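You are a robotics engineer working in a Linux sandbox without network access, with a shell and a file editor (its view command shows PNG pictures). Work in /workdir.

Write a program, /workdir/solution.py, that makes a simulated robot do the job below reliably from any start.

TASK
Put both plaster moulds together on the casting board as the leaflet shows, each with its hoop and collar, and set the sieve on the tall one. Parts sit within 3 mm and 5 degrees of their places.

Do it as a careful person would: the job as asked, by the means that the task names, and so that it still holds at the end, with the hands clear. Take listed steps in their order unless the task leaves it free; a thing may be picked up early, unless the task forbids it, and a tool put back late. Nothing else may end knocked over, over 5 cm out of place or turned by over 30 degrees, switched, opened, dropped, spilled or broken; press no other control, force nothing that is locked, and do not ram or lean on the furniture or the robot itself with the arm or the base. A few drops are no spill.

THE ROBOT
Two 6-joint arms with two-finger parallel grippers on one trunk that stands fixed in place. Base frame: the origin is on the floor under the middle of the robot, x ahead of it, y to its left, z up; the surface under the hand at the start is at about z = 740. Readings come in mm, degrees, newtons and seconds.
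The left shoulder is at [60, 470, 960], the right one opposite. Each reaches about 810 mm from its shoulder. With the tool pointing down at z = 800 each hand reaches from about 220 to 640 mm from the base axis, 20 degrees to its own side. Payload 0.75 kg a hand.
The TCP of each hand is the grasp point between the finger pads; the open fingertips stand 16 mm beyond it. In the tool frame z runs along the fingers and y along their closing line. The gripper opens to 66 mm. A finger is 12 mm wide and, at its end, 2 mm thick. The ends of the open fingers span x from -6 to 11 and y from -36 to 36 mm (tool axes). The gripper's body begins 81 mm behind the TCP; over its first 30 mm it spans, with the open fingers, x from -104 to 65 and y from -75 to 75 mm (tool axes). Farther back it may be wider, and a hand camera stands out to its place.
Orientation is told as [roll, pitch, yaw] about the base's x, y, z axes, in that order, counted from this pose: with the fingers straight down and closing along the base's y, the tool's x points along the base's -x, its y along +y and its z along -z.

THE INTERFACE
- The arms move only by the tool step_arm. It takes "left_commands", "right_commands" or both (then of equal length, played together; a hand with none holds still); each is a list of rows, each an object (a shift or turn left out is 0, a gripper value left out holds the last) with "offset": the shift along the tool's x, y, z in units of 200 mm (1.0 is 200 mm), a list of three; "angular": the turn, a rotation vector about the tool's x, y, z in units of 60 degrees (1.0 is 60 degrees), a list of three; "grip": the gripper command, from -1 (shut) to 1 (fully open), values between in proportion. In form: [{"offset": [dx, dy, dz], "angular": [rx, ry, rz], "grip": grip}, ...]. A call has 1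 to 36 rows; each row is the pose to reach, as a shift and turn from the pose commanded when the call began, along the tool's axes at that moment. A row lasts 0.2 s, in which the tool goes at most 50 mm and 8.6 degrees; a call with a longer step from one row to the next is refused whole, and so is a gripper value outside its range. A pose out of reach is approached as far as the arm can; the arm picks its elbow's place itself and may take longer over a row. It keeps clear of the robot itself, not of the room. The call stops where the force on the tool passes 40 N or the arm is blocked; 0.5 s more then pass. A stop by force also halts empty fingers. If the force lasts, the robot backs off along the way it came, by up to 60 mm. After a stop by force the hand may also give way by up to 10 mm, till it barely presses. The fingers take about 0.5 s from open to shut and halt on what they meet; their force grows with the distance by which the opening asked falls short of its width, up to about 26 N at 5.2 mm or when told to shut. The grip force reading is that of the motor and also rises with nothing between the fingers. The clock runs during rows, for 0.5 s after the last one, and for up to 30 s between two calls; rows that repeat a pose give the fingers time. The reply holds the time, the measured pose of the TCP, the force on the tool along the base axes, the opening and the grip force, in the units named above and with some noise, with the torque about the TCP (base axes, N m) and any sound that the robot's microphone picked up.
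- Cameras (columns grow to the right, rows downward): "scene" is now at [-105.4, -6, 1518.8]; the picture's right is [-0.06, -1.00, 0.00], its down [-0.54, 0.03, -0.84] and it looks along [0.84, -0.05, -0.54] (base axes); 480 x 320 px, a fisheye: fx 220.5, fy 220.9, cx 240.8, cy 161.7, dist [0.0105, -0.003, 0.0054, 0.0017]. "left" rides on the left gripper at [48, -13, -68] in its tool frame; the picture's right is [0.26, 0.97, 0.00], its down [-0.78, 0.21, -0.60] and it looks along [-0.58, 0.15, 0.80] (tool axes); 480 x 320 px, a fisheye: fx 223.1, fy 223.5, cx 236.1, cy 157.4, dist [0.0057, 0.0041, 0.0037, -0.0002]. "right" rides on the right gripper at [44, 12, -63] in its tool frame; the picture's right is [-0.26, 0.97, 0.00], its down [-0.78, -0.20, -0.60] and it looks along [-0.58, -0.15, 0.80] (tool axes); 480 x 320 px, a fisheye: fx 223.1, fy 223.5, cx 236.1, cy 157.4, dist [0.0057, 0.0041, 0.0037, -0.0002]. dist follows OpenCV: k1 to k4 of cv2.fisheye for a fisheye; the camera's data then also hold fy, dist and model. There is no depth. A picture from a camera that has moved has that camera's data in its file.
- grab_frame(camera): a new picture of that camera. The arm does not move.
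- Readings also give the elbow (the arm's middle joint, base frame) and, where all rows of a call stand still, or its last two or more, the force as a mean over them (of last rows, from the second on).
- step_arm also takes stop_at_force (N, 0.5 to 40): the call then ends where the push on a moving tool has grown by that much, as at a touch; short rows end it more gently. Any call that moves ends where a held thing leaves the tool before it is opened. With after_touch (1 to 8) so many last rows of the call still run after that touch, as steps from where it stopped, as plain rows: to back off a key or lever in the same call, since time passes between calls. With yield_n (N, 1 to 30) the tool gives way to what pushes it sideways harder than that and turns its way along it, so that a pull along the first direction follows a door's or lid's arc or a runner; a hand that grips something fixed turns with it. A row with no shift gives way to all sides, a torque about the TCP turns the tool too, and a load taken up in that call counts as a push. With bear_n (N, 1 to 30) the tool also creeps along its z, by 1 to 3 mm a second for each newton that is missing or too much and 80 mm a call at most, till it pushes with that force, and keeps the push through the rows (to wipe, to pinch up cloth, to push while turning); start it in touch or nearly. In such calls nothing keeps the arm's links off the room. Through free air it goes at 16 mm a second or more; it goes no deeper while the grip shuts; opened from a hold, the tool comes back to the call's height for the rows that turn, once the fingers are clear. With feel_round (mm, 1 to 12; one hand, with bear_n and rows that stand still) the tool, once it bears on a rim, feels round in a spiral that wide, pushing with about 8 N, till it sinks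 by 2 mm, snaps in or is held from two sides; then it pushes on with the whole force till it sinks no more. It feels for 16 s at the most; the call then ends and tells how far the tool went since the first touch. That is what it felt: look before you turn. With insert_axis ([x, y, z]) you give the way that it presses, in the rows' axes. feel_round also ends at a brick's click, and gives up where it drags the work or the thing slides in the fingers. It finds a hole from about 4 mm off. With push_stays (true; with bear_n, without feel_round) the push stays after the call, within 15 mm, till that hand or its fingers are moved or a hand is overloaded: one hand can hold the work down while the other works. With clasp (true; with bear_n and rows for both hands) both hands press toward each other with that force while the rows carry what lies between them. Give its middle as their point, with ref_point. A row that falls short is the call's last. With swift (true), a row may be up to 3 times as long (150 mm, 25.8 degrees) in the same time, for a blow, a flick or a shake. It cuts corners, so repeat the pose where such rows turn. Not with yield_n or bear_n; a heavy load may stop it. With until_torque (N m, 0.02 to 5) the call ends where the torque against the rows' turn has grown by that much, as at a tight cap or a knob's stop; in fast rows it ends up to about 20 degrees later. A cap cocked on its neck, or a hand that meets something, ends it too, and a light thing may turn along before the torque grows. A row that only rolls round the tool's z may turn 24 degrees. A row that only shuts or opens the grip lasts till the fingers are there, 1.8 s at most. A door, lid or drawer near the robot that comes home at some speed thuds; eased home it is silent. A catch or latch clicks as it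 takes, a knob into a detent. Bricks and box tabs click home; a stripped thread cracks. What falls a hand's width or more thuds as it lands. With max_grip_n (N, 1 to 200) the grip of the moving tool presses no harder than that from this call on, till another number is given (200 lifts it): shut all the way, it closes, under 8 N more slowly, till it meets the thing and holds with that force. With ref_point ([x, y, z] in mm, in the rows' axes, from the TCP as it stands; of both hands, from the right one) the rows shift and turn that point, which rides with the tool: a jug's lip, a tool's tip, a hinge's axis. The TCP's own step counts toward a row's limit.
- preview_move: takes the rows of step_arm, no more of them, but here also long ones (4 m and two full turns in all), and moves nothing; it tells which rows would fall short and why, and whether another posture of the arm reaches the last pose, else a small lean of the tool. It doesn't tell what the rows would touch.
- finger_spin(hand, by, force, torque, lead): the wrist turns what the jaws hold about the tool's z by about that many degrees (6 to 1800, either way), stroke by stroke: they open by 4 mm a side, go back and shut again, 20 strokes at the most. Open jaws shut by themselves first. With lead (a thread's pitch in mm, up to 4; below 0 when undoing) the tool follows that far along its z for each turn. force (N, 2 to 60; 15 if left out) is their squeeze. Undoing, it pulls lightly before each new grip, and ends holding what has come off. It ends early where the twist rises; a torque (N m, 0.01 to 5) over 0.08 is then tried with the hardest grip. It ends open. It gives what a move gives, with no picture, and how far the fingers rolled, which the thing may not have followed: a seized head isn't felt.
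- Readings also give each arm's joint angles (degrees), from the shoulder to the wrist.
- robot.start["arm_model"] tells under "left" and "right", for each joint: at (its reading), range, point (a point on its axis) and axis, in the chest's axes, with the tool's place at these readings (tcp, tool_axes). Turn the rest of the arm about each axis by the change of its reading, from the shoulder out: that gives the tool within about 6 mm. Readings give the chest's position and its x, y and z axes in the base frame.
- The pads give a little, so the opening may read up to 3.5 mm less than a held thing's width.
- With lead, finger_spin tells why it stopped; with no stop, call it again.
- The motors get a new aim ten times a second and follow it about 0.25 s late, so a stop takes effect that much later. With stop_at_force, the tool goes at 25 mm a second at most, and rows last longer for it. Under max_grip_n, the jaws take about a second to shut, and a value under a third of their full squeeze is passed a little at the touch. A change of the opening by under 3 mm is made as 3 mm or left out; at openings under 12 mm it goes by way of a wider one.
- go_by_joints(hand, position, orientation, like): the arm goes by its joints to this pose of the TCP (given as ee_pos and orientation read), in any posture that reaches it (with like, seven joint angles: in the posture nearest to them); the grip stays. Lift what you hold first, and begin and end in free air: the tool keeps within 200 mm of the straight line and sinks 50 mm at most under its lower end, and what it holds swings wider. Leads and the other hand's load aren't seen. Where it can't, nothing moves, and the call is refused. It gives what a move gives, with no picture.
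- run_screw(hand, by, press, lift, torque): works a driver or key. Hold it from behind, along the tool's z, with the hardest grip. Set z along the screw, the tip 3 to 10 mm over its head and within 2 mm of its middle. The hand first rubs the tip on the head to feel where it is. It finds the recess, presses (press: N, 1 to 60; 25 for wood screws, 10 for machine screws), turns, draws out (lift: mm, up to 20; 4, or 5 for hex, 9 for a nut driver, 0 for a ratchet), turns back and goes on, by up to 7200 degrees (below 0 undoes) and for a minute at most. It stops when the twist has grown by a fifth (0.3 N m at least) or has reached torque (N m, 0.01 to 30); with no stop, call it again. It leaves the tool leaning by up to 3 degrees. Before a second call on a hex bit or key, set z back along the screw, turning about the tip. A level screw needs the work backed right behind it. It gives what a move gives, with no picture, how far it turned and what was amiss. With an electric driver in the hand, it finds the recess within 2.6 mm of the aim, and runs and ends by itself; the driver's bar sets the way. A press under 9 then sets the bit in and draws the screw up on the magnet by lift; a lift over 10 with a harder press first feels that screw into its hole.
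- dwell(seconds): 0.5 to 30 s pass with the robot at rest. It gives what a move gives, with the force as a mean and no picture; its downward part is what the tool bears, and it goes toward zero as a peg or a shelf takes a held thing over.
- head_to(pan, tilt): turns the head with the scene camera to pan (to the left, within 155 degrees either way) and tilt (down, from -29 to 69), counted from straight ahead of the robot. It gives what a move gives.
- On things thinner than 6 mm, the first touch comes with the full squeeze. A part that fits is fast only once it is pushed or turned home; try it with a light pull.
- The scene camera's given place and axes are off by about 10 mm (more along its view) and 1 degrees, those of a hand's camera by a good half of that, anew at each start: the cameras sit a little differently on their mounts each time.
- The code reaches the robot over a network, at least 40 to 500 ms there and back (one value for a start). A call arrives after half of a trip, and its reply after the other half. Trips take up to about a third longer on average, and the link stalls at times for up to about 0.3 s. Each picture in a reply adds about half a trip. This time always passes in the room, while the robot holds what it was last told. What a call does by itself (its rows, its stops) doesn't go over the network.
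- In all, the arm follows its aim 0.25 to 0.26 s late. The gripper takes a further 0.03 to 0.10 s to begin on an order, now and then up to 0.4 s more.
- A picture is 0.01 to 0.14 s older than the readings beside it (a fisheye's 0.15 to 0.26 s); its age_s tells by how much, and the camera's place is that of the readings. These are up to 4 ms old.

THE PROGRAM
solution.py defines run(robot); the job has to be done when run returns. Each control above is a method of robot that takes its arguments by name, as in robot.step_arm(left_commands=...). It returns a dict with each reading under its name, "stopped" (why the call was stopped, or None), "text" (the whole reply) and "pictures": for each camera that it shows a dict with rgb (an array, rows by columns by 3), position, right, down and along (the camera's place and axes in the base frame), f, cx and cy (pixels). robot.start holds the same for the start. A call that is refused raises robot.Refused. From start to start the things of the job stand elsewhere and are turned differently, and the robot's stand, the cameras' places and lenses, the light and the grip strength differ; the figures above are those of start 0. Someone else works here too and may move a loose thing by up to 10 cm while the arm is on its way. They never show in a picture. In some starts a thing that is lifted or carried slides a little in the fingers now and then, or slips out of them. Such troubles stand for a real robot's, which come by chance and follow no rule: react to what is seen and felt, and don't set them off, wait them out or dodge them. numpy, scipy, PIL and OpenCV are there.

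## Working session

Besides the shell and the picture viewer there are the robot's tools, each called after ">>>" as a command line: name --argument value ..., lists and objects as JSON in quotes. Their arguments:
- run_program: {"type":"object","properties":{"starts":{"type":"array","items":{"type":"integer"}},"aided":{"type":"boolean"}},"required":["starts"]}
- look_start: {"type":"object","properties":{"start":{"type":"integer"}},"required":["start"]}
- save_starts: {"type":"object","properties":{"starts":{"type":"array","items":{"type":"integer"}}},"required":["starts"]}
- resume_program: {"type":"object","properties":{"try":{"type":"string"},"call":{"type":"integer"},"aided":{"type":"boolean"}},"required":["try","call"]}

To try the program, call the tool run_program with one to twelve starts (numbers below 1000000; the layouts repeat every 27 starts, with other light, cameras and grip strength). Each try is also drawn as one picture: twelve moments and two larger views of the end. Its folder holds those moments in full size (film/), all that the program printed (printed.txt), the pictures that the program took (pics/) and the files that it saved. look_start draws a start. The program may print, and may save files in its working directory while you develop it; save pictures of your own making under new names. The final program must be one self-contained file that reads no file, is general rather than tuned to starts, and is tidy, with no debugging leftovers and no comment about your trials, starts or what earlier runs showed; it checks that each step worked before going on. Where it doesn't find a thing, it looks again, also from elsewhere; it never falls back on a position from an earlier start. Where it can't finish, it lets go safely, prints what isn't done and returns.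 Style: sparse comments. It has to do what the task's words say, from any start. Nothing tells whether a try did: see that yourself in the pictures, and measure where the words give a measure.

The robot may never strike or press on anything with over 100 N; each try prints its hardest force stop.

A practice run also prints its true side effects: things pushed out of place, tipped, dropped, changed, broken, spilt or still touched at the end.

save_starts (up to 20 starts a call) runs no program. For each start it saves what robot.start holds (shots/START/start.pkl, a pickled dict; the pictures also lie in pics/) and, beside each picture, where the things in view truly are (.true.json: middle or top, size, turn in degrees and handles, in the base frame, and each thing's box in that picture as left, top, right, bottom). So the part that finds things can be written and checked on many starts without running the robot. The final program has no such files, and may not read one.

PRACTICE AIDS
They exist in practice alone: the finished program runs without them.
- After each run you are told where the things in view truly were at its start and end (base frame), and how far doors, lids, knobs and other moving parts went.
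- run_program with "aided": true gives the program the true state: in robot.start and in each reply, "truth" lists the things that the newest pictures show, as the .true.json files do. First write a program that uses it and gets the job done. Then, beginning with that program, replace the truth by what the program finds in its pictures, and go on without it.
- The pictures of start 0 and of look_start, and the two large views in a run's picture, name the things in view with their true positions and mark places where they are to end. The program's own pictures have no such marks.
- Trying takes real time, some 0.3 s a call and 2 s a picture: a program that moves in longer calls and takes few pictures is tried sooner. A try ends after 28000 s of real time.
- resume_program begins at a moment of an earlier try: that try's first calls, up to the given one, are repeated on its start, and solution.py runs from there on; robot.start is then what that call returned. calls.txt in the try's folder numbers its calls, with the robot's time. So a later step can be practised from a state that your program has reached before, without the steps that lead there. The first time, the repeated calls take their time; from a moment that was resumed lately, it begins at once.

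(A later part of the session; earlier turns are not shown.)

```bash
cd /workdir; sed -n 1,520p solution.py
```

```text
import contextlib
import copy
import functools
import heapq
import itertools

import cv2
import numpy as np
from scipy import ndimage
from scipy.spatial.transform import Rotation

TABLE = 740.0
SIDES = ('left', 'right')


# ---------------------------------------------------------------- geometry

def unit(v):
    return v / np.maximum(np.linalg.norm(v, axis=-1, keepdims=True), 1e-9)


def pose(R=None, p=(0, 0, 0)):
    T = np.eye(4)
    if R is not None:
        T[:3, :3] = R
    T[:3, 3] = p
    return T


def shift(x, y, z):
    return pose(None, (x, y, z))


def turn(axis, deg):
    i, j = {'x': (1, 2), 'y': (2, 0), 'z': (0, 1)}[axis]
    c, s = np.cos(np.radians(deg)), np.sin(np.radians(deg))
    T = np.eye(4)
    T[i, i], T[i, j], T[j, i], T[j, j] = c, -s, s, c
    return T


def planar(x, y, z, yaw):
    return shift(x, y, z) @ turn('z', yaw)


def inv(T):
    return pose(T[:3, :3].T, -T[:3, :3].T @ T[:3, 3])


def apply(T, P):
    return np.asarray(P) @ T[:3, :3].T + T[:3, 3]


def twist(x):
    return pose(cv2.Rodrigues(np.radians(np.array(x[3:6], float)))[0], x[:3])


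def untwist(T):
    return np.r_[T[:3, 3], Rotation.from_matrix(T[:3, :3]).as_rotvec(degrees=True)]


def adjoint(T):
    """Takes a small twist in T's axes (mm, degrees) to the base's (mm, radians)."""
    R, A = T[:3, :3], np.zeros((6, 6))
    A[:3, :3] = R
    A[3:, 3:] = np.radians(R)
    A[:3, 3:] = np.cross(T[:3, 3], A[3:, 3:].T).T
    return A


def yaw_of(T):
    return np.degrees(np.arctan2(T[1, 0] - T[0, 1], T[0, 0] + T[1, 1]))


def tilt_of(T):
    return np.degrees(np.arccos(np.clip(T[2, 2], -1, 1)))


def toppled(T):
    return tilt_of(T) > 45


def wrap(angle, period=360):
    return (angle + period / 2) % period - period / 2


# -------------------------------------------------------------- kinematics

SHOULDER = {'left': np.array([60.0, 470, 960]), 'right': np.array([60.0, -470, 960])}
UPPER, FORE, HAND = 305.8, 300.0, 199.7
DOWN = turn('y', 180)


def joint_frames(side, q):
    frames, T = [], shift(*SHOULDER[side])
    for axis, angle, length in zip('zyyzyz', q, (0, 0, UPPER, FORE, 0, 0)):
        T = T @ shift(0, 0, length) @ turn(axis, angle)
        frames.append(T)
    return frames


def forward(side, q):
    return joint_frames(side, q)[-1] @ shift(0, 0, HAND)


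def inverse(side, T):
    """Elbow-up joint angles for a pose or an array of poses; NaN where the wrist can't get there."""
    w = T[..., :3, 3] - T[..., :3, 2] * HAND - SHOULDER[side]
    d = np.linalg.norm(w, axis=-1)
    d = np.where((d > 50) & (d < UPPER + FORE), d, np.nan)
    base = np.arctan2(w[..., 1], w[..., 0])
    lift = np.arccos(w[..., 2] / d) - np.arccos((UPPER**2 + d * d - FORE**2) / (2 * UPPER * d))
    bend = np.pi - np.arccos((UPPER**2 + FORE**2 - d * d) / (2 * UPPER * FORE))
    cb, sb, cp, sp = (f(angle)[..., None] for angle in (base, lift + bend) for f in (np.cos, np.sin))
    ahead, up = cb * T[..., 0, :3] + sb * T[..., 1, :3], T[..., 2, :3]
    x, y, z = cp * ahead - sp * up, cb * T[..., 1, :3] - sb * T[..., 0, :3], sp * ahead + cp * up
    wrist = np.arctan2(y[..., 2], x[..., 2]), np.arccos(np.clip(z[..., 2], -1, 1)), np.arctan2(z[..., 1], -z[..., 0])
    return np.degrees(np.stack([base, lift, bend, *wrist], -1))


def read_pose(reply, side):
    R = Rotation.from_euler('xyz', reply[side + '_orientation'], degrees=True).as_matrix()
    return pose(R @ DOWN[:3, :3], reply[side + '_ee_pos'])


# ------------------------------------------------------------------ shapes

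def along(a, b, pitch):
    n = max(int(np.linalg.norm(np.subtract(b, a)) / pitch + .5), 1)
    return a + (np.arange(n)[:, None] + .5) / n * np.subtract(b, a)


def meet(a, b):
    """Signed distance from what two solids that cross at right angles have in common."""
    return np.where((a > 0) & (b > 0), np.sqrt(a * a + b * b), np.maximum(a, b))


class Shape:
    """A profile (r, z, and 0 where the corner shows only as an outline) turned through +-span about z, with
    boxes (two corners and a fillet), which a bore may pass through, and further lines."""

    def __init__(self, profile=(), span=180, boxes=(), bore=0, lines=(), pitch=3.0, throat=0):
        self.profile = np.array([(*p, 1)[:3] for p in profile], float).reshape(-1, 3)
        self.boxes = np.array(boxes, float).reshape(-1, 7)
        self.span, self.sector, self.bore, self.pitch = np.radians(span), span < 180, bore, pitch
        corners, lines, sharp, rounded, walls = self.profile[:, :2], list(lines), [], [], []
        faces = unit(np.roll(corners, -1, 0) - corners)[:, ::-1] * [1, -1]
        for (r, z, crisp), before, after in zip(self.profile, np.roll(faces, 1, 0), faces):
            for a in along([-self.span], [self.span], pitch / r)[:, 0] if r else ():
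                spin, way = np.array([[np.cos(a), np.sin(a), 0], [0, 0, 1]]), (-np.sin(a), np.cos(a), 0)
                if crisp:
                    sharp.append([*(r, z) @ spin, *way])
                elif before[0] * after[1] > before[1] * after[0]:
                    rounded.append([*(r, z) @ spin, *way, *before @ spin, *after @ spin, 0, 0])
        for a in (-self.span, self.span) if self.sector else ():
            cut = np.c_[np.outer(corners[:, 0], [np.cos(a), np.sin(a)]), corners[:, 1]]
            lines += zip(np.roll(cut, 1, 0), cut)
        for a, b in lines:
            sharp += [[*p, *unit(np.subtract(b, a))] for p in along(a, b, pitch)]
        for box in self.boxes:
            middle, half = (box[:3] + box[3:6]) / 2, (box[3:6] - box[:3]) / 2 - box[6]
            for i, j, k in np.ndindex(2, 2, 3):
                way, one, two = np.roll(np.eye(3), k, 0) * [[1], [2 * i - 1], [2 * j - 1]]
                ends = middle + half * (one + two + [-way, way])
                rounded += [[*p, *way, *one, *two, box[6], box[6] < 1.5] for p in along(*ends, pitch)]
        for a, b in zip(np.roll(corners, 1, 0), corners):
            if b[1] > a[1] and not (bore and a[0] > .7 * bore):
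                walls += [[*p, *(b - a)] for p in along(a, b, pitch)]
        self.sharp, self.rounded, self.walls = (np.reshape(a, (-1, n)) for a, n in ((sharp, 6), (rounded, 14), (walls, 4)))
        self.points = np.vstack([self.sharp[:, :3], self.rounded[:, :3]])
        self.low, self.high = self.points.min(0), self.points.max(0)
        self.middle = (self.low + self.high) / 2
        self.radius = np.linalg.norm(self.points - self.middle, axis=1).max() + 2
        section = np.zeros((720, 480), np.uint8)
        if len(corners):
            cv2.fillPoly(section, [np.round((corners + [0, 40]) * 64).astype(np.int32)], 1, shift=4)
        section[:, :throat * 4] = 0
        outside, inside = (cv2.distanceTransform(mask, cv2.DIST_L2, 5) / 4 for mask in (1 - section, section))
        self.section = np.minimum(outside - inside, 999)
        grid = np.random.default_rng(0).uniform(self.low - 9, self.high + 9, (60000, 3))
        depth = self.distance(grid)
        self.solid, self.shell = grid[depth < -.7], grid[(depth > 5) & (depth < 9)]

    def edges(self, eye):
        """Edge points, their directions, and which of them show as edges from eye."""
        P, D, shown = [self.sharp[:, :3]], [self.sharp[:, 3:]], [np.ones(len(self.sharp), bool)]
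        core, way, one, two, fillet, crisp = np.split(self.rounded, [3, 6, 9, 12, 13], 1)
        a, b = (((eye - core) * face).sum(1, keepdims=True) for face in (one, two))
        P.append(core + fillet * unit(np.where(a * b < 0, abs(b) * one + abs(a) * two, one + two)))
        D.append(way)
        shown.append(((a * b < 0) | (a > 0) & (crisp > 0))[:, 0])
        r, z, dr, dz = self.walls.T
        c = (dz * r + dr * (eye[2] - z)) / (dz * np.hypot(eye[0], eye[1]) + 1e-9)
        for sign in (-1, 1):
            a = wrap(np.arctan2(eye[1], eye[0]) + sign * np.arccos(np.clip(c, -1, 1)), 2 * np.pi)
            P.append(np.c_[r * np.cos(a), r * np.sin(a), z])
            D.append(unit(np.c_[dr * np.cos(a), dr * np.sin(a), dz]))
            shown.append((abs(c) < 1) & (abs(a) <= self.span))
        return np.vstack(P), np.vstack(D), np.concatenate(shown)

    def distance(self, X):
        """Signed distance of points from the surface."""
        x, y, z = X[..., 0], X[..., 1], X[..., 2]
        r, nearest = np.sqrt(x * x + y * y), np.inf
        for box in self.boxes.astype(X.dtype):
            a, b, c = (abs(X[..., i] - (box[i] + box[i + 3]) / 2) - (box[i + 3] - box[i]) / 2 + box[6] for i in range(3))
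            nearest = np.minimum(nearest, meet(meet(a, b), c) - box[6])
        if self.bore:
            nearest = meet(nearest, self.bore - r)
        if len(self.profile):
            beyond = np.full(r.shape, -np.inf)
            if self.sector:
                beyond = abs(y) * np.cos(self.span) - x * np.sin(self.span)
                r = np.where(beyond > 0, np.maximum(x * np.cos(self.span) + abs(y) * np.sin(self.span), 0), r)
            turned = self.section[np.clip(z * 4 + 160.5, 0, 719).astype(int), np.clip(r * 4 + .5, 0, 479).astype(int)]
            nearest = np.minimum(nearest, meet(turned + np.maximum(r - 120, 0), beyond))
        return nearest

    def hides(self, P, eye):
        """Which of the points lie behind this shape as seen from eye (both in its own axes)."""
        ray, length = unit(eye - P), np.linalg.norm(eye - P, axis=1)
        ends = (np.stack([self.low - 2, self.high + 2])[:, None] - P) / np.where(abs(ray) < 1e-6, 1e-6, ray)
        enter, leave = np.maximum(ends.min(0).max(1), .9), np.minimum(ends.max(0).min(1), length)
        hidden, k = np.zeros(len(P), bool), np.flatnonzero(enter < leave)
        t = enter[k, None] + (leave - enter)[k, None] * np.linspace(0, 1, 30) ** 1.5
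        hidden[k] = (self.distance((P[k, None] + ray[k, None] * t[..., None]).astype(np.float32)) < -.45).any(1)
        return hidden


def casting_board():
    boxes = [(-79.7, -154.7, 0, 79.7, 154.7, 15, 0)]
    for y, dx, dy, long_x, long_y in ((70, 63.9, 63.9, 41.2, 41.2), (-80, 47.9, 56.9, 30, 36.3)):
        for s in (-1, 1):
            boxes += [(s * dx - 4.25, y - long_y, 16.3, s * dx + 4.25, y + long_y, 24, 2),
                      (-long_x, y + s * dy - 4.25, 16.3, long_x, y + s * dy + 4.25, 24, 2)]
    return Shape(boxes=boxes, pitch=4)


def foot(length, breadth, boss, recess, rib, bearings):
    rim = recess + 2.3
    profile = [(0, 0, 0), (rim + .6, 0, 0), (rim + .6, 23.15, 0), (rim, 23.15), (recess, 20.15), (recess, 15.4),
               (boss, 15.4), (boss, 28.4), (boss - 2.9, 31.7), (0, 31.7, 0)]
    ribs = [apply(turn('z', a), [(boss + 3, y, 15.4), (recess - 2, y, 15.4)]) for a in bearings for y in (-rib, rib)]
    return Shape(profile, boxes=[(-length, -breadth, .3, length, breadth, 23.15, 0)], bore=rim, lines=ribs)


def hoop(inner, outer, lugs):
    return Shape([(inner, 0), (outer, 0), (outer, 15.15), (inner, 15.15)],
                 boxes=[(outer - 1, -5.7, .3, lugs, 5.7, 14.4, 0), (-lugs, -5.7, .3, 1 - outer, 5.7, 14.4, 0)])


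def collar(height, outer, spigot, recess, mouth, bore):
    return Shape([(bore, 0), (spigot, 0), (spigot, 6.3, 0), (outer, 6.3), (outer, height - 2), (outer - 2, height),
                  (recess + 2.2, height), (recess, height - 3), (recess, height - 6.9), (mouth, height - 6.9)])


def open_fingers():
    lines = []
    for s in (-1, 1):
        a, b = (-1.4, s * 32.6, 14.7), (8.7, s * 32.8, 14.7)
        lines += [(a, b), (a, (-16.8, s * 36.7, -30)), (b, (15.8, s * 47.7, -20))]
    return Shape(lines=lines, boxes=[(-1, -1, -200, 1, 1, -199, 0)], pitch=1.5)


SHAPES = {
    'board': casting_board(),
    'fingers': open_fingers(),
    'vfoot': foot(59.1, 59.1, 21.9, 50.05, 2.4, (45, 135, 225, 315)),
    'efoot': foot(52, 43, 13.9, 37.05, 1.2, (0, 180)),
    'quarter': Shape([(22.3, 5.9), (48.9, 5.9), (48.9, 57.8), (44.4, 57.8), (44.4, 93.6, 0), (41.45, 99.9), (27.7, 99.9),
                      (25.55, 96.7), (25.55, 92.9), (17.65, 92.9), (17.75, 80, 0), (21.15, 72, 0), (28.2, 62, 0), (32.5, 53, 0),
                      (34.6, 43, 0), (33.1, 34, 0), (29.9, 26, 0), (22.3, 15.8)], span=45, pitch=2.5, throat=19),
    'half': Shape([(14.1, .4), (36, .4), (36, 29.7), (32.45, 29.7), (32.45, 53.5, 0), (29.55, 59.85), (23.8, 59.85), (21.7, 56.7),
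                   (21.7, 53), (19.15, 45, 0), (17.9, 36, 0), (15.4, 29, 0), (10.3, 24, 0), (9.8, 23.6), (14.1, 23.6)], span=90, pitch=2.5),
    'rhoop': hoop(45.05, 48.2, 68.7),
    'bhoop': hoop(33.2, 36.35, 56.65),
    'vcollar': collar(29.9, 40.7, 25, 25.6, 17.7, 15.9),
    'ecollar': collar(23.9, 28.6, 21, 20.2, 19.1, 17.2),
    'sieve': Shape([(0, 0, 0), (23, 0), (23, 6.2, 0), (29.15, 6.2), (29.15, 33.8), (25.75, 33.8), (25.75, 8.8), (19.8, 8.8),
                    (19.8, 7, 0), (0, 7, 0)]),
}

# z, then the x and y (from the pad) that a finger spans there
FINGER = np.array([(16, -4.5, 7, 0, 2), (0, -9.5, 10, 1, 9.5), (-20, -16.5, 14.5, 2, 18), (-40, -24, 20, 3, 25),
                   (-55, -28, 30, 4, 28), (-75, -22, 22, 4, 28)])


def finger_ring(z, width, sign):
    x0, x1, y0, y1 = (np.interp(-z, -FINGER[:, 0], column) for column in FINGER.T[1:])
    corners = np.array([(x, sign * (width / 2 + y), z) for x, y in ((x0, y0), (x1, y0), (x1, y1), (x0, y1))])
    return np.vstack([np.linspace(a, b, 4, endpoint=False) for a, b in zip(corners, np.roll(corners, 1, 0))])


# ---------------------------------------------------------------- pictures

def camera_pose(picture):
    axes = np.array([picture['right'], picture['down'], picture['along']]).T
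    return pose(Rotation.from_matrix(axes).as_matrix(), picture['position'])


class View:
    """One fisheye picture. A hand's has the arm's joint readings, and its own small error in them."""

    def __init__(self, name, picture, mount=None, width=None):
        self.name, self.width = name, width
        self.rgb = picture['rgb'].astype(np.float32)
        self.focus = np.array([picture['f'], picture['fy']])
        self.centre = np.array([picture['cx'], picture['cy']])
        self.dist = np.r_[np.array(picture['dist'])[::-1], 1]
        self.size = np.array(self.rgb.shape[1::-1])
        self.mount, self.play = camera_pose(picture), np.zeros(6)
        if name in SIDES:
            self.joints, self.mount = inverse(name, self.mount @ inv(mount)), mount
        self.mask_fingers(None)
        self.oriented = None

    def project(self, X):
        rho = np.maximum(np.hypot(X[..., 0], X[..., 1]), 1e-9)
        theta = np.arctan2(rho, X[..., 2])
        return X[..., :2] * (theta * np.polyval(self.dist, theta * theta) / rho)[..., None] * self.focus + self.centre

    def pixels(self, uv):
        return np.clip(uv[..., 1] + .5, 0, self.size[1] - 1).astype(int), np.clip(uv[..., 0] + .5, 0, self.size[0] - 1).astype(int)

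    def mask_fingers(self, tool):
        """Sets which pixels count; tool is the hand's pose in the camera's axes."""
        clear = np.zeros(self.size[::-1], np.uint8)
        cv2.circle(clear, tuple(self.centre.astype(int).tolist()), int(1.05 * self.focus[0]), 1, -1)
        for sign in (-1, 1) if tool is not None else ():
            rings = [self.project(apply(tool, finger_ring(z, self.width, sign))) for z in np.arange(16, -76, -6.5)]
            for pair in zip(rings, rings[1:]):
                cv2.fillConvexPoly(clear, cv2.convexHull(np.vstack(pair).astype(np.int32)), 0)
        self.clear = cv2.erode(clear, np.ones((7, 7), np.uint8), borderValue=0) > 0

    def edge_maps(self):
        """Edge strength for each of 12 directions."""
        if self.oriented is None:
            smooth = cv2.GaussianBlur(self.rgb, (0, 0), 1.0)
            gx, gy = cv2.Sobel(smooth, -1, 1, 0) / 8, cv2.Sobel(smooth, -1, 0, 1) / 8
            a, b, c = (gx * gx).sum(2), (gx * gy).sum(2), (gy * gy).sum(2)
            angle, strength = .5 * np.arctan2(2 * b, a - c), np.sqrt(a + c)
            strength /= strength + 15
            self.oriented = np.stack([255 * strength * np.cos(angle - k * np.pi / 12) ** 8 for k in range(12)]).astype(np.uint8)
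        return self.oriented

    def outline(self, shape, T, others=(), masked=True):
        """The visible edge points of a shape at T (camera axes): own coordinates, pixels, normals, spacing."""
        eye = inv(T)[:3, 3]
        P, D, shown = shape.edges(eye)
        index = np.flatnonzero(shown)
        if masked:
            index = index[self.clear[self.pixels(self.project(apply(T, P[index])))]]
        for other, U in [(shape, T), *others]:
            middle = apply(U, other.middle)
            if (np.linalg.norm(np.cross(unit(apply(T, P[index])), middle), axis=1) < other.radius).any():
                A = inv(U) @ T
                index = index[~other.hides(apply(A, P[index]), apply(A, eye))]
        uv = self.project(apply(T, P[index]))
        step = (self.project(apply(T, P[index] + .1 * D[index])) - uv) * 10 * shape.pitch
        return P[index], uv, unit(step[:, ::-1] * [1, -1]), np.linalg.norm(step, axis=1), index

    def nearest_edges(self, uv, normals, reach):
        """Offset along each normal to the best edge within reach, and its strength."""
        s, profile = np.arange(-reach - 1, reach + 1.01, .5), 0
        for k in (-1, 0, 1):
            at = (uv[:, None] + s[:, None] * normals[:, None] + k * normals[:, None, ::-1] * [-1, 1]).astype(np.float32)
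            profile = profile + cv2.remap(self.rgb, at[..., 0], at[..., 1], cv2.INTER_CUBIC, borderMode=cv2.BORDER_REPLICATE) / 3
        slope, s = np.linalg.norm(profile[:, 2:] - profile[:, :-2], axis=-1), s[1:-1]
        peak = (slope[:, 1:-1] >= slope[:, :-2]) & (slope[:, 1:-1] > slope[:, 2:])
        score = np.sqrt(slope[:, 1:-1]) * peak * np.exp(-.5 * (s[1:-1] / (.6 * reach)) ** 2)
        best = score.argmax(1) + 1
        a, b, c = (slope[np.arange(len(uv)), best + k] for k in (-1, 0, 1))
        return s[best] + .5 * np.clip(.5 * (a - c) / np.minimum(a - 2 * b + c, -1e-6), -1, 1), b * peak.any(1)


class Match:
    """A shape's edge points paired with the edges found beside them in a view."""

    def __init__(self, view, shape, T, reach, others=(), masked=True):
        self.view = view
        self.points, uv, self.normals, spacing, self.index = view.outline(shape, T, others, masked)
        offsets, strength = view.nearest_edges(uv, self.normals, reach) if len(uv) else np.zeros((2, 0))
        self.spots = uv + offsets[:, None] * self.normals
        share, sure = np.minimum(spacing / 3, 1), np.clip((strength - 5) / 30, 0, 1)
        self.weights = share * sure / (1 + (offsets / (.3 * reach)) ** 2) ** 1.5 * 2 / max(1, reach / 2) ** 2
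        self.seen = share.sum()
        self.agreed = (share * np.sqrt(sure) * np.exp(-.5 * (offsets / .7) ** 2)).sum()
        self.offsets, self.strength = offsets, strength

    def misfit(self, C, W):
        """Residuals in pixels with the camera at C and the shape at W, and their slopes for a twist of the shape."""
        X = apply(W, self.points)
        local = apply(inv(C), X)
        uv = self.view.project(local)
        slopes = np.stack([((self.view.project(local + .01 * e) - uv) * self.normals).sum(1) * 100 for e in C[:3, :3]], 1)
        return ((uv - self.spots) * self.normals).sum(1), np.c_[slopes, np.cross(X, slopes)]


# ---------------------------------------------------------- the world model

# Spreads (mm, degrees) of an arm's joint offsets, its camera's mount and its base.
ARM_SPREAD = [1.2, 1, 1, 3, 3, 3, 5, 5, 14, .6, .6, .6, 4, 3, 1.5]
HEAD_SPREAD = [.01] * 6 + [10, 10, 22, 1, 1, 1] + [.01] * 3
DRIFT = [.01] * 6 + [.02] * 3 + [.01] * 3 + [.03] * 3
PLAY = .08
STANDING = (6, 6, .3, .15, .15, 6)
FALLEN = (6, 6, 3, 6, 6, 6)
FINE = (4, 3, 2, 2)
WIDE = (7, 6, 5, 4, 3, 2, 2)


class Thing:
    def __init__(self, world, kind, slot):
        self.world, self.kind, self.shape, self.slot = world, kind, SHAPES[kind], slot
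        self.known, self.holder, self.home, self.detours = False, None, None, 0

    def put(self, T, spread, holder=None):
        """Starts its estimate anew; T is in the base's axes, or in those of the hand that holds it."""
        self.known, self.holder = True, holder
        self.anchor = np.eye(4) if holder else shift(*apply(T, self.shape.middle))
        self.rest = inv(self.anchor) @ T
        self.world.restart(self.slot, spread)

    @property
    def pose(self):
        return self.anchor @ twist(self.world.state[self.slot]) @ self.rest

    @property
    def middle(self):
        return apply(self.pose, self.shape.middle)

    @property
    def foot(self):
        return apply(self.pose, self.shape.middle * [1, 1, 0])

    @property
    def loose(self):
        """Whether it is a part that rests on the table or has toppled."""
        return self in self.world.parts and not self.holder and (toppled(self.pose) or apply(self.pose, self.shape.points)[:, 2].min() < TABLE + 10)

    def lose(self):
        self.known, self.holder = False, None


class World:
    """One Gaussian estimate of the arms' and cameras' errors and of the things' poses, fed by edges in pictures."""

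    def __init__(self, kinds):
        self.slots = {name: 15 * i + np.arange(15) for i, name in enumerate((*SIDES, 'scene'))}
        self.things = [Thing(self, kind, 45 + 6 * i + np.arange(6)) for i, kind in enumerate(kinds)]
        spread = np.r_[ARM_SPREAD, ARM_SPREAD, HEAD_SPREAD, np.ones(6 * len(kinds))]
        self.state, self.mean, self.cov = np.zeros(len(spread)), np.zeros(len(spread)), np.diag(spread ** 2)
        self.posterior = self.cov
        self.board, self.parts = self.things[0], self.things[3:]
        self.clutter = self.field = self.bare = self.inland = None
        self.planned, self.failed = [], []

    def standing(self):
        return [t for t in self.things if t.known and not t.holder]

    @contextlib.contextmanager
    def foreseeing(self, obstacles):
        self.planned = list(obstacles)
        yield
        self.planned = []

    def restart(self, slot, spread):
        self.state[slot] = self.mean[slot] = self.cov[slot] = self.cov[:, slot] = 0
        self.cov[slot, slot] = np.square(spread)

    def tool(self, side, joints):
        errors = self.state[self.slots[side]]
        return shift(*errors[12:]) @ forward(side, joints + errors[:6])

    def joints_for(self, side, T):
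        errors = self.state[self.slots[side]]
        return inverse(side, shift(*-errors[12:]) @ T) - errors[:6]

    def hand(self, view):
        return self.tool(view.name, view.joints + view.play) if view.name in SIDES else np.eye(4)

    def camera(self, view):
        return self.hand(view) @ view.mount @ twist(self.state[self.slots[view.name][6:12]])

    def camera_slopes(self, view):
        slopes = np.c_[np.zeros((6, 6)), adjoint(self.camera(view)), np.eye(6, 3)]
        if view.name in SIDES:
            errors = self.state[self.slots[view.name]]
            for i, F in enumerate(joint_frames(view.name, view.joints + view.play + errors[:6])):
                slopes[:, i] = adjoint(shift(*errors[12:]) @ F)[:, 5 if i in (0, 3, 5) else 4]
        return slopes

    def place(self, thing, view):
        return self.hand(view) @ thing.pose if thing.holder else thing.pose

    def mask(self, view):
        if view.name in SIDES:
            view.mask_fingers(inv(self.camera(view)) @ self.hand(view))

    def blockers(self, view, but=None):
        back = inv(self.camera(view))
        return [(t.shape, back @ self.place(t, view)) for t in self.things
                if t.known and t is not but and t.holder in (None, view.name) and t.kind != 'fingers']

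    def match(self, view, thing, reach, W=None):
        T = inv(self.camera(view)) @ (self.place(thing, view) if W is None else W)
        if thing.kind == 'fingers':
            return Match(view, thing.shape, T, reach, masked=False)
        return Match(view, thing.shape, T, reach, self.blockers(view, thing))

    def adjust(self, sightings, reaches=FINE, seeming=None):
        """Fits the estimate to sightings {view: things}. seeming {(view, thing): pose} tells where to
        pair edges first, for things that the estimate puts too far off."""
        prior, n = np.linalg.inv(self.cov), len(self.state)
        for k, reach in enumerate(reaches):
            first = seeming if seeming and k == 0 else {}
            matches = {view: [(t, self.match(view, t, reach, first.get((view, t)))) for t in things]
                       for view, things in sightings.items()}
            for _ in range(3 if first else 1):
                H, g, plays = prior.copy(), prior @ (self.state - self.mean), []
```

```bash
cd /workdir; sed -n 520,1000p solution.py
```

```text
                H, g, plays = prior.copy(), prior @ (self.state - self.mean), []
                for view in matches:
                    A, b = self.normal_equations(view, matches[view])
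                    K = np.linalg.inv(A[n:, n:] + np.eye(6) / PLAY ** 2)
                    pull = b[n:] + view.play / PLAY ** 2
                    H += A[:n, :n] - A[:n, n:] @ K @ A[n:, :n]
                    g += b[:n] - A[:n, n:] @ K @ pull
                    plays.append((view, K @ pull, K @ A[n:, :n]))
                self.posterior = np.linalg.inv(H)
                step = -self.posterior @ g
                self.state += step
                for view, own, coupled in plays:
                    view.play = view.play - own - coupled @ step

    def normal_equations(self, view, matches):
        n, C, slopes = len(self.state), self.camera(view), self.camera_slopes(view)
        A, b = np.zeros((n + 6, n + 6)), np.zeros(n + 6)
        for thing, match in matches:
            if match.seen < 8:
                continue
            residuals, rows = match.misfit(C, self.place(thing, view))
            camera = -rows @ slopes
            if thing.holder:
                camera[:, :6] = camera[:, 12:] = 0
            pivot = self.hand(view) if thing.holder else thing.anchor
            J = np.c_[camera, rows @ adjoint(pivot @ shift(*self.state[thing.slot[:3]])), camera[:, :6]]
            columns = np.r_[self.slots[view.name], thing.slot, n + np.arange(6)]
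            A[np.ix_(columns, columns)] += J.T @ (J * match.weights[:, None])
            b[columns] += J.T @ (match.weights * residuals)
        return A, b

    def age(self):
        """Lets the estimate grow a little less sure, so that the newest pictures count most."""
        drift = np.zeros(len(self.state))
        for side in SIDES:
            drift[self.slots[side]] = DRIFT
        for thing in self.standing():
            drift[thing.slot] = .1, .1, .02, .01, .01, .05
        self.cov = self.cov + np.diag(drift ** 2)

    def commit(self):
        self.mean, self.cov = self.state.copy(), (self.posterior + self.posterior.T) / 2

    def revert(self):
        self.state = self.mean.copy()

    def refine(self, views, thing, W, spread, reaches=WIDE, pivot=None):
        """Fits one thing alone, the cameras staying as they are. Gives its pose and how well its edges agree."""
        pivot = shift(*apply(W, thing.shape.middle)) if pivot is None else pivot
        rest, x, stiffness = inv(pivot) @ W, np.zeros(6), np.diag(1 / np.square(spread, dtype=float))
        for reach in reaches:
            H, g = stiffness.copy(), stiffness @ x
            matches = [self.match(view, thing, reach, W) for view in views]
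            for match in matches:
                residuals, rows = match.misfit(self.camera(match.view), W)
                J = rows @ adjoint(pivot @ shift(*x[:3]))
                H += J.T @ (J * match.weights[:, None])
                g += J.T @ (match.weights * residuals)
            x -= np.linalg.solve(H, g)
            W = pivot @ twist(x) @ rest
        return W, sum(m.agreed for m in matches) / (sum(m.seen for m in matches) + 8)

    def edge_scores(self, views, thing, W, offsets):
        """How much edge lies under the thing's outline, for the pose W shifted by each of the offsets."""
        total, count = np.zeros(len(offsets)), np.full(len(offsets), 8.0)
        fingers = thing.kind == 'fingers'
        for view in views:
            back = inv(self.camera(view))
            P, _, normals, spacing, _ = view.outline(thing.shape, back @ W, () if fingers else self.blockers(view, thing), False)
            some = slice(None, None, 1 + len(P) // 150)
            direction = np.round(np.arctan2(normals[some, 1], normals[some, 0]) * 12 / np.pi).astype(int) % 12
            rows, columns = view.pixels(view.project(apply(back @ W, P[some]) + (offsets @ back[:3, :3].T)[:, None]))
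            share = np.minimum(spacing[some] / 3, 1) * some.step * (view.clear[rows, columns] | fingers)
            total += (view.edge_maps()[direction, rows, columns] * share).sum(1) / 255
            count += share.sum(1)
        return total / count

    def search(self, views, thing, poses, offsets):
        scores = np.array([self.edge_scores(views, thing, W, offsets) for W in poses])
        i, j = np.unravel_index(scores.argmax(), scores.shape)
        return shift(*offsets[j]) @ poses[i]


def turned(W, middle, yaws):
    return np.array([shift(*middle) @ turn('z', yaw) @ shift(*-np.array(middle)) @ W for yaw in yaws])


def lattice(*axes):
    """All points within +-reach at the given pitch, for (reach, pitch) on each axis."""
    ticks = [pitch * np.arange(-(reach // pitch), reach // pitch + 1) for reach, pitch in axes]
    return np.stack(np.meshgrid(*ticks, indexing='ij'), -1).reshape(-1, len(axes)).astype(float)


# ---------------------------------------------------------- finding things

CELL = 4.0
CORNER = np.array([200.0, -760, TABLE])
CELLS = (180, 380)
GROUND = CORNER + CELL * np.stack([*np.indices(CELLS), np.zeros(CELLS)], -1)
YAW_PERIOD = dict(board=360, vfoot=90, efoot=180, quarter=360, half=360, rhoop=180, bhoop=180, vcollar=1, ecollar=1, sieve=1)


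def cells_of(X):
    return tuple(np.clip((X[..., k] - CORNER[k]) / CELL + .5, 0, CELLS[k] - 1).astype(int) for k in (0, 1))


def unlike_wood(world, view):
    """For each pixel, 0 where it has the table's tint, in sheen or shade, and 1 where it clearly has another."""
    red, green, blue = cv2.split(cv2.GaussianBlur(view.rgb, (0, 0), .8) + 3)
    warmth = np.log(red / green) + .45 * np.minimum(blue / green, 1.4)
    spots = lattice((180, 10), (450, 10), (0, 1)) + [480, 0, TABLE]
    spots = spots[world.board.shape.distance(apply(inv(world.board.pose), spots)) > 10]
    at = view.pixels(view.project(apply(inv(world.camera(view)), spots)))
    warmth -= np.median(warmth[at][view.clear[at]])
    return cv2.dilate(np.clip(np.maximum((warmth - .15) / .2, (-warmth - .05) / .06), 0, 1), np.ones((3, 3), np.uint8))


def hull(world, views, points, known):
    """For each point, the share of the views that show no wood there, of those in which no known thing is in line with it."""
    total, count = np.zeros((2, *points.shape[:-1]), np.float32)
    for view in views:
        back, clear = inv(world.camera(view)), view.clear.astype(np.uint8)
        for thing in known:
            cv2.fillConvexPoly(clear, cv2.convexHull(view.project(apply(back @ thing.pose, thing.shape.points)).astype(np.int32)), 0)
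        at = view.pixels(view.project(apply(back, points).astype(np.float32)))
        shown = cv2.erode(clear, np.ones((3, 3), np.uint8))[at]
        total += unlike_wood(world, view)[at] * shown
        count += shown
    return total / np.maximum(count, 2.5)


def occupancy(world, views):
    """The hull of what isn't known yet, in layers 8 mm apart."""
    filled, known = np.zeros((*CELLS, 15), np.float32), [t for t in world.parts if t.known]
    low = (hull(world, views, GROUND[:, :, None] + [(0, 0, 10), (0, 0, 30)], known).max(2) > .6) & (GROUND[..., 0] < 840)
    low &= ndimage.distance_transform_edt(low) < 22 if world.field is None else world.field
    near = ndimage.binary_dilation(low, iterations=4)
    filled[near] = hull(world, views, GROUND[near][:, None] + np.outer(4 + 8 * np.arange(15), [0, 0, 1]), known)
    return np.clip(filled * 2.5 - 1.5, 0, 1)


def resting(shape, R=np.eye(4)):
    """The shape so turned, with its middle over the origin and its lowest point at z = 0."""
    return shift(*-apply(R, shape.middle)[:2], -apply(R, [*shape.points, shape.middle * [1, 1, 0]])[:, 2].min()) @ R


def fill_scores(filled, shape, rests, cells):
    """How well the shape fills the hull, in each of the rests at each of the cells."""
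    points, weights = np.vstack([shape.solid[:90], shape.shell[:90]]), np.repeat([1, -.8], 90)
    for rest in rests:
        X = apply(rest, points)
        above = X[:, 2] > 0
        X = np.round((X[above] - [0, 0, 4]) / [CELL, CELL, 8]).astype(int)
        i, j = (np.clip(cells[:, k, None] + X[:, k], 0, CELLS[k] - 1) for k in (0, 1))
        yield filled[i, j, np.minimum(X[:, 2], 14)] @ (weights / np.repeat([above[:90].sum(), above[90:].sum()], 90))[above]


def peaks(values, least, count):
    cells = np.argwhere((values == ndimage.maximum_filter(values, 15)) & (values > least))
    return sorted(map(tuple, cells), key=lambda cell: -values[cell])[:count]


def upright_guesses(filled, thing, count):
    """Scores and poses at which the standing part best fills the hull."""
    shape, rests = thing.shape, turned(resting(thing.shape), (0, 0, 0), range(0, YAW_PERIOD[thing.kind], 15))
    seeds = ndimage.distance_transform_edt(filled[..., 1] < .5) < max(shape.distance(shape.middle[None])[0], 0) / CELL + 3
    scores = np.zeros((*CELLS, len(rests)), np.float32)
    scores[seeds] = np.transpose(list(fill_scores(filled, shape, rests, np.argwhere(seeds))))
    return [(scores[cell].max(), shift(*GROUND[cell]) @ rests[scores[cell].argmax()]) for cell in peaks(scores.max(2), .25, count)]


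def fallen_guesses(filled, thing, count):
    """The same for a part in any attitude, on the table or a little above it."""
    period, guesses = YAW_PERIOD[thing.kind], []
    attitudes = [(0, 0), *itertools.product((18, 72, 90, 108), np.arange(0, period, 22.5))]
    rests = np.vstack([turned(shift(0, 0, z) @ resting(thing.shape, turn('y', tilt) @ turn('z', roll)), (0, 0, 0), range(0, 360, 15))
                       for tilt, roll in attitudes for z in (0, 15)])
    for cell in peaks(ndimage.gaussian_filter(filled[..., :4].mean(2), thing.shape.radius / 10), .03, count):
        cells = np.clip(cell + lattice((6, 1), (6, 1)).astype(int), 0, np.subtract(CELLS, 1))
        scores = np.array(list(fill_scores(filled, thing.shape, rests, cells)))
        guesses += [(row.max(), shift(*GROUND[tuple(cells[row.argmax()])]) @ rest) for row, rest in zip(scores, rests)]
    guesses, chosen = sorted(guesses, key=lambda guess: -guess[0]), []
    for score, W in guesses:
        if score > guesses[0][0] - .2 and len(chosen) < 12 and not any(alike(thing, W, U) for _, U in chosen):
            chosen.append((score, W))
    return chosen


def alike(thing, A, B):
    """Whether two poses of a part are roughly the same."""
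    D = shift(*-thing.shape.middle) @ inv(A) @ B @ shift(*thing.shape.middle)
    return np.linalg.norm(D[:3, 3]) < 25 and tilt_of(D) < 28 and abs(wrap(yaw_of(D), YAW_PERIOD[thing.kind])) < 40


def best_views(world, views, thing, W):
    return sorted(views, key=lambda view: -world.match(view, thing, 2, W).seen)[:4]


def verify_upright(world, views, thing, W):
    """Fits a guess to the edges; gives the pose and how well they agree."""
    views, offsets = best_views(world, views, thing, W), lattice((14, 2), (14, 2), (0, 1))
    poses = turned(W, apply(W, thing.shape.middle), range(0, YAW_PERIOD[thing.kind], 8))
    scores = np.array([world.edge_scores(views[:3], thing, T, offsets) for T in poses])
    best = scores.max(1)
    tops = [k for k in np.argsort(-best) if best[k] >= max(best[k - 1], best[(k + 1) % len(best)])][:3]
    fits = [world.refine(views, thing, shift(*offsets[scores[k].argmax()]) @ poses[k], STANDING, (4, 3, 3, 2, 2)) for k in tops]
    return max(fits, key=lambda fit: fit[1])


def verify_fallen(world, views, thing, W):
    views = best_views(world, views, thing, W)
    for angle, reach in ((11, 9), (5, 4)):
        pivot = shift(*apply(W, thing.shape.middle))
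        poses = [pivot @ twist(np.r_[0, 0, 0, spin]) @ inv(pivot) @ W for spin in lattice(*[(angle, angle)] * 3)]
        W = world.search(views[:3], thing, poses, lattice(*[(reach, reach / 3)] * 3))
    return world.refine(views, thing, W, FALLEN, (4, 3, 3, 2, 2))


def plausible(world, thing, W):
    """Whether the thing at W would be in the field, and clear of the table and the others."""
    solid = apply(W, thing.shape.solid[:600])
    return (world.field is None or world.field[cells_of(solid.mean(0))]) and solid[:, 2].min() > TABLE - 4 and all(
        t.shape.distance(apply(inv(t.pose), solid)).min() > -4 for t in world.standing())


def in_sight(world, view, reach=480):
    eye = world.camera(view)[:3, 3]
    return [t for t in world.standing() if view.name == 'scene' or np.linalg.norm(t.pose[:3, 3] - eye) < reach]


def find(world, views, hints=None):
    """Looks in the views for all parts whose place isn't known, the surest first.
    With hints (kinds and poses to try as well) it also reckons with parts that have fallen."""
    while missing := [t for t in world.parts if not t.known]:
        filled, candidates = occupancy(world, views), []
        for kind, thing in {t.kind: t for t in missing}.items():
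            count = sum(t.kind == kind for t in missing) + 2
            guesses = upright_guesses(filled, thing, count + 12 // len(missing))
            fits = [(score, *verify_upright(world, views, thing, W), STANDING) for score, W in guesses]
            if hints is not None and not any(agreed > .6 for _, _, agreed, _ in fits):
                guesses = fallen_guesses(filled, thing, count) + [(.5, W) for hinted, W in hints if hinted == kind]
                fits += [(score - .1, *verify_fallen(world, views, thing, W), FALLEN) for score, W in guesses]
            candidates += [(agreed + .3 * score, kind, W, spread) for score, W, agreed, spread in fits]
        needed = .6 if world.field is None else .55
        for merit, kind, W, spread in sorted(candidates, key=lambda candidate: -candidate[0]):
            thing = next((t for t in missing if t.kind == kind and not t.known), None)
            if thing and merit > needed and plausible(world, thing, W):
                thing.put(W, spread)
                needed = max(needed, min(merit - .12, .75))
        if not any(t.known for t in missing):
            return
        world.adjust({view: in_sight(world, view) for view in views})


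def calibrate(world, views):
    """Finds the board, and by it and by the fingers how the arms and the cameras really sit; tells whether that worked."""
    board, scene = world.board, views[0]
    W = world.search([scene], board, [planar(500, 0, TABLE, yaw) for yaw in range(-12, 13, 4)], lattice((130, 4), (160, 4), (0, 1)))
    W, _ = world.refine([scene], board, W, (10, 10, 10, 1, 1, 5), (3, 2, 2))
    board.put(planar(W[0, 3], W[1, 3], TABLE, yaw_of(W)), (25, 25, .01, .01, .01, 3))
    seeming = {(scene, board): W}
    for fingers, side in zip(world.things[1:3], SIDES):
        own = [view for view in views if view.name == side][:5]
        fingers.put(np.eye(4), (.2, .1, .2, .02, .02, .02), side)
        offsets = lattice((16, 1.5), (16, 1.5), (42, 3)) @ world.camera(own[0])[:3, :3].T
        W, _ = world.refine(own[:1], fingers, world.search(own[:1], fingers, [world.hand(own[0])], offsets), (5, 5, 5, 1, 1, 1))
        world.adjust({own[0]: [fingers]}, FINE, {(own[0], fingers): W})
        world.commit()
        for view in own:
            world.mask(view)
            W = world.search([view], board, [board.pose @ turn('z', yaw) for yaw in range(-12, 13, 3)], lattice((66, 3), (66, 3), (0, 1)))
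            for _ in range(3):
                W, agreed = world.refine([view], board, W, (20, 20, 20, 4, 4, 4), (12, 10, 8, 6, 5, 4, 3, 2))
            if agreed > .55:
                seeming[view, board] = W
    world.adjust({view: [board] for view, _ in seeming}, (2, 3, 2, 2), seeming)
    for view in views:
        world.mask(view)
    return all(sum(view.name == side for view, _ in seeming) > 1 for side in SIDES)


def map_ground(world, views):
    """Sets each cell's distance from foreign things, from the end of the bare table and from the edge of the area that the
    parts span, and the field in which to look for a part that goes astray."""
    share = hull(world, views, GROUND, world.standing())
    foreign, doubtful = (ndimage.binary_opening(share > limit, iterations=2, border_value=1) for limit in (.7, .35))
    world.clutter = ndimage.distance_transform_edt(~(foreign & (GROUND[..., 0] > 350))) * CELL
    outside = np.ones(CELLS, np.uint8)
    cells = np.vstack([apply(t.pose, t.shape.points) - CORNER for t in world.standing()])[:, 1::-1] / CELL
    cv2.fillConvexPoly(outside, cv2.convexHull(cells.astype(np.int32)), 0)
    beyond = ndimage.distance_transform_edt(outside) * CELL
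    if world.field is None:
        world.bare, world.inland = (ndimage.distance_transform_edt(area) * CELL for area in (~doubtful, beyond == 0))
        if all(t.known for t in world.parts):
            world.field = (beyond < 170) & (world.clutter > 20)


# ------------------------------------------------------------------ grasps

def block(*sides):
    ticks = [np.linspace(a, b, int((b - a) / 17) + 2) for a, b in sides]
    X = np.stack(np.meshgrid(*ticks), -1).reshape(-1, 3)
    return X[((X == X.min(0)) | (X == X.max(0))).any(1)]


PALM = np.vstack([block((-40, 26), (-76, 76), (-125, -72)), block((-104, -40), (-45, 45), (-125, -81)),
                  block((24, 68), (-30, 30), (-125, -48)), block((-35, 35), (-35, 35), (-235, -125))])
PAD = np.array([(x, np.interp(-z, -FINGER[:, 0], FINGER[:, 3]), z) for z in np.arange(16, -45, -2.0)
                for x in np.linspace(*(np.interp(-z, -FINGER[:, 0], FINGER[:, k]) for k in (1, 2)), 7)])

# Kind, radius and height of the point between the pads, lowest height of the fingertips, greatest width of the jaws,
# bearings about the part's axis, and whether the jaws close along the radius.
ROUND = range(0, 360, 15)
HOOP_WALL = [a for a in ROUND if 20 < a % 180 < 160]
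HOLDS = [('vfoot', 0, 24, 17.2, 46, [a + b for a in ROUND[::6] for b in (-18, -9, 0, 9, 18)], True),
         ('efoot', 0, 24, 17.5, 30, [a + b for a in (90, 270) for b in range(-45, 46, 15)], True),
         ('quarter', 31, 88, 81, 32, range(-21, 22, 7), True), ('quarter', 31.4, 86, 79, 64, (0,), False),
         ('half', 25.5, 48, 39, 20, range(-60, 61, 15), True),
         ('rhoop', 61, 8, 2.5, 13, (0, 180), False), ('rhoop', 46.6, 8, 2.5, 7, HOOP_WALL, True),
         ('bhoop', 49, 8, 2.5, 13, (0, 180), False), ('bhoop', 34.7, 8, 2.5, 7, HOOP_WALL, True),
         ('vcollar', 29, 18, 9, 31, ROUND, True), ('ecollar', 0, 15, 8, 61, ROUND, True), ('sieve', 0, 24, 15, 61, ROUND, True)]
# Kind, roll of the lying part, and the fingertips' place along, across and above its axis.
TOPPLED_HOLDS = [('quarter', 0, 73, 0, -40), ('quarter', 180, 73, 0, 21), ('quarter', 135, 73, 22, 9), ('quarter', 225, 73, -22, 9),
                 ('half', 13, 38, 26, -6), ('half', -13, 38, -26, -6), ('half', 180, 42, 0, 7)]


@functools.cache
def hand_points(width):
    heights = (16, 11, 6, 0, -7, -15, -25, -35, -45, -55, -70)
    return np.vstack([*(finger_ring(z, width, sign) for z in heights for sign in (-1, 1)), PALM])


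def tightness(room):
    return 5 * np.exp(-room / 1.5) if room > .8 else np.inf


class Grasp:
    """The tool's pose in a part's axes, the jaws' width on the part, the way back out, and the room on that way
    between the part and the fingers at some openings."""

    def __init__(self, shape, T, width, cost):
        self.pose, self.width = T, width
        tips = apply(T, hand_points(66)[:32])[:, 2].min()
        self.back = np.clip((shape.high[2] + 6 - tips) / max(-T[2, 2], .1), 20, 45)
        self.way = np.array([shift(0, 0, -s) for s in np.linspace(0, self.back, 5)])
        self.room = {opening: min(shape.distance(apply(T @ U, hand_points(opening))).min() for U in self.way)
                     for opening in {min(round(width + more), 66) for more in (6, 9, 12, 16)}}
        self.cost = cost + tightness(max(self.room.values()))

    def turned(self, angle):
        other = copy.copy(self)
        other.pose = turn('z', angle) @ self.pose
        return other


def close_jaws(shape, T):
    """The jaws' width on the shape, and the tool's pose once it is centred on it."""
    reach, stops = np.arange(0, 34, .5, np.float32), []
    for sign in (-1, 1):
        X = apply(T, PAD * [1, sign, 1]) + sign * reach[:, None, None] * T[:3, 1]
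        gaps = shape.distance(X).min(1)
        free = np.flatnonzero(gaps <= 0).max(initial=-1) + 1
        stops.append(reach[free] - gaps[free] if 0 < free < len(reach) else 99)
    return sum(stops), T @ shift(0, (stops[1] - stops[0]) / 2, 0)


@functools.cache
def upright_grasps(kind):
    shape, found = SHAPES[kind], []
    for radius, height, floor, widest, bearings, radial in (hold[1:] for hold in HOLDS if hold[0] == kind):
        for flip, lean, bearing in itertools.product((0, 180) if radius else (0,), range(-50, 51, 5), bearings if shape.sector else bearings[:1]):
            R = turn('z', flip + 90 * radial) @ DOWN @ turn('y', lean)
            tip = apply(R, [(FINGER[0, 1], 0, 16), (FINGER[0, 2], 0, 16)])
            offset = (floor - height + np.ptp(tip[:, 2]) / 2) / R[2, 2] * R[:3, 2] - tip.mean(0)
            options = [(*close_jaws(shape, turn('z', bearing) @ shift(radius, aside, height) @ shift(*offset) @ R), abs(aside))
                       for aside in (range(-6, 7, 2) if radius and radial else (0,))]
            width, T, _ = min(options, key=lambda option: option[0] + .25 * option[2])
            hidden = kind.endswith('hoop') and inv(T)[0, 3] < -20
            if width < widest and not hidden:
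                cost = (lean / 28) ** 2 + (not 7 < width < 61)
                if shape.sector:
                    camera_above = max(np.degrees(np.arcsin(T[2, 0])) - 5, 0)
                    cost += .6 * (bearing / max(*bearings, 1)) ** 2 + (camera_above / 12) ** 2
                grasp = Grasp(shape, T, width, cost)
                found += [grasp] if shape.sector else [grasp.turned(other - bearing) for other in bearings]
    return found


@functools.cache
def toppled_grasps(kind):
    shape, found = SHAPES[kind], []
    for (_, roll, *tips), flip, lean in itertools.product([h for h in TOPPLED_HOLDS if h[0] == kind], (0, 180), (*range(-60, 1, 15), *range(10, 51, 5))):
        T = turn('z', -roll) @ turn('y', -90) @ shift(*tips) @ turn('y', lean) @ turn('z', flip) @ DOWN @ shift(0, 0, -16)
        width, T = close_jaws(shape, T)
        if width < 64.5:
            found.append(Grasp(shape, T, width, abs(lean - 35) / 40))
    return found


def grasps(thing, W):
    return [grasp for grasp in (toppled_grasps if toppled(W) else upright_grasps)(thing.kind) if grasp.cost < np.inf]


# ---------------------------------------------------------------- planning

LIMITS = np.array([(-140, 140), (-60, 78), (14, 150), (-150, 150), (15, 122), (-168, 168)]).T
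CLUTTER_TOP = TABLE + 290
CHEST_FRONT, CHEST_TOP = 160, 960


def strain(q):
    """A cost that grows toward the joints' limits and is infinite beyond them."""
    margins = np.minimum(q - LIMITS[0], LIMITS[1] - q)
    return np.where((margins > 0).all(-1), np.exp(-abs(margins) / 8) @ [2, 2, 7, 2, 3, 2], np.inf)


def straight(world, side, A, B, pitch):
    """Joint angles along the straight line from A to B, or None."""
    x = untwist(inv(A) @ B)
    n = int(max(np.linalg.norm(x[:3]) / pitch, np.linalg.norm(x[3:]) / 4)) + 2
    path = world.joints_for(side, A @ [twist(x * s) for s in np.linspace(0, 1, n)])
    inside = (path > np.minimum(LIMITS[0], path[0] - 1)) & (path < np.maximum(LIMITS[1], path[0] + 1))
    return path if inside.all() and abs(np.diff(path, axis=0)).max() < 30 else None


def clearance(world, poses, cloud, obstacles):
    """For each of the tool's poses, how near its cloud of points comes to the table, the clutter or an obstacle."""
    poses = np.array(poses, np.float32)
    X = cloud.astype(np.float32) @ poses[:, :3, :3].transpose(0, 2, 1) + poses[:, None, :3, 3]
    gaps = np.minimum(X[..., 2] - TABLE, np.maximum(world.clutter[cells_of(X)] - 8, X[..., 2] - CLUTTER_TOP))
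    gaps = np.minimum(gaps, np.maximum(X[..., 0] - CHEST_FRONT, X[..., 2] - CHEST_TOP))
    for shoulder in SHOULDER.values():
        gaps = np.minimum(gaps, np.maximum(np.hypot(X[..., 0] - shoulder[0], X[..., 1] - shoulder[1]) - 125, X[..., 2] - 1020))
    for shape, W in obstacles:
        middle, half = apply(W, shape.middle), abs(W[:3, :3]) @ (shape.high - shape.middle) + 30
        near = (X[..., 2] < middle[2] + half[2]) & (abs(X[..., 0] - middle[0]) < half[0]) & (abs(X[..., 1] - middle[1]) < half[1])
        if near.any():
            gaps[near] = np.minimum(gaps[near], shape.distance(apply(inv(W), X[near])))
    return np.minimum(gaps.min(1), 30)


def others(world, thing=None):
    return [(t.shape, t.pose) for t in world.standing() if t is not thing] + world.planned


def load_points(thing, T, width):
    """The hand's points with those of the thing that it holds at T."""
    points = thing.shape.points
    return np.vstack([hand_points(round(width)), apply(T, points[::1 + len(points) // 300]), apply(T, thing.shape.solid[:80])])


def stance(world, side, thing, W, grasp):
    """What the surroundings add to the cost of coming in to this grasp on the thing at W, and the best opening for that."""
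    way, obstacles = W @ grasp.pose @ grasp.way, others(world, thing)
    if straight(world, side, way[0], way[-1], 50) is None or clearance(world, way[::4], PALM, obstacles).min() < 5:
        return np.inf, max(grasp.room, key=grasp.room.get)
    room = {opening: min(own, clearance(world, way, hand_points(opening)[:-len(PALM)], obstacles).min())
            for opening, own in grasp.room.items()}
    opening = max(room, key=lambda opening: room[opening] + .03 * opening)
    shut = clearance(world, way[:1], hand_points(round(grasp.width))[:-len(PALM)], obstacles)[0]
    return tightness(min(room[opening], shut)) - tightness(max(grasp.room.values())), opening


def exits(world, side, T, cloud, obstacles, level, margin):
    """The best way from T to where the cloud is above the level and clear by the margin: aside if need be, then up."""
    lowest, best = apply(T, cloud)[:, 2].min() - TABLE, (np.inf, None)
    for distance in (0, 35, 80):
        for bearing in np.radians(np.arange(0, 360, 30)) if distance else (0,):
            aside = distance * np.array([np.cos(bearing), np.sin(bearing), .3])
            rise = max(level - lowest - aside[2], 0)
            steps = np.r_[np.arange(0, min(distance + rise, 24), 6), np.arange(24, distance + rise, 12), distance + rise]
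            poses = [shift(*aside * min(s / max(distance, 1), 1) + [0, 0, max(s - distance, 0)]) @ T for s in steps]
            cost = strain(world.joints_for(side, poses[-1]))
            if cost >= best[0]:
                continue
            gaps = clearance(world, poses, cloud, obstacles)
            if gaps[-1] >= margin and (gaps >= np.minimum(gaps[0] - .6 + .2 * steps, margin * .8)).all():
                legs = [straight(world, side, A, B, pitch=15) for A, B in ((T, shift(*aside) @ T), (shift(*aside) @ T, poses[-1]))]
                cost = cost + np.exp(-gaps / 6).sum()
                if all(leg is not None for leg in legs) and cost < best[0]:
                    best = cost, [leg for leg, length in zip(legs, (distance, rise)) if length > 1]
```

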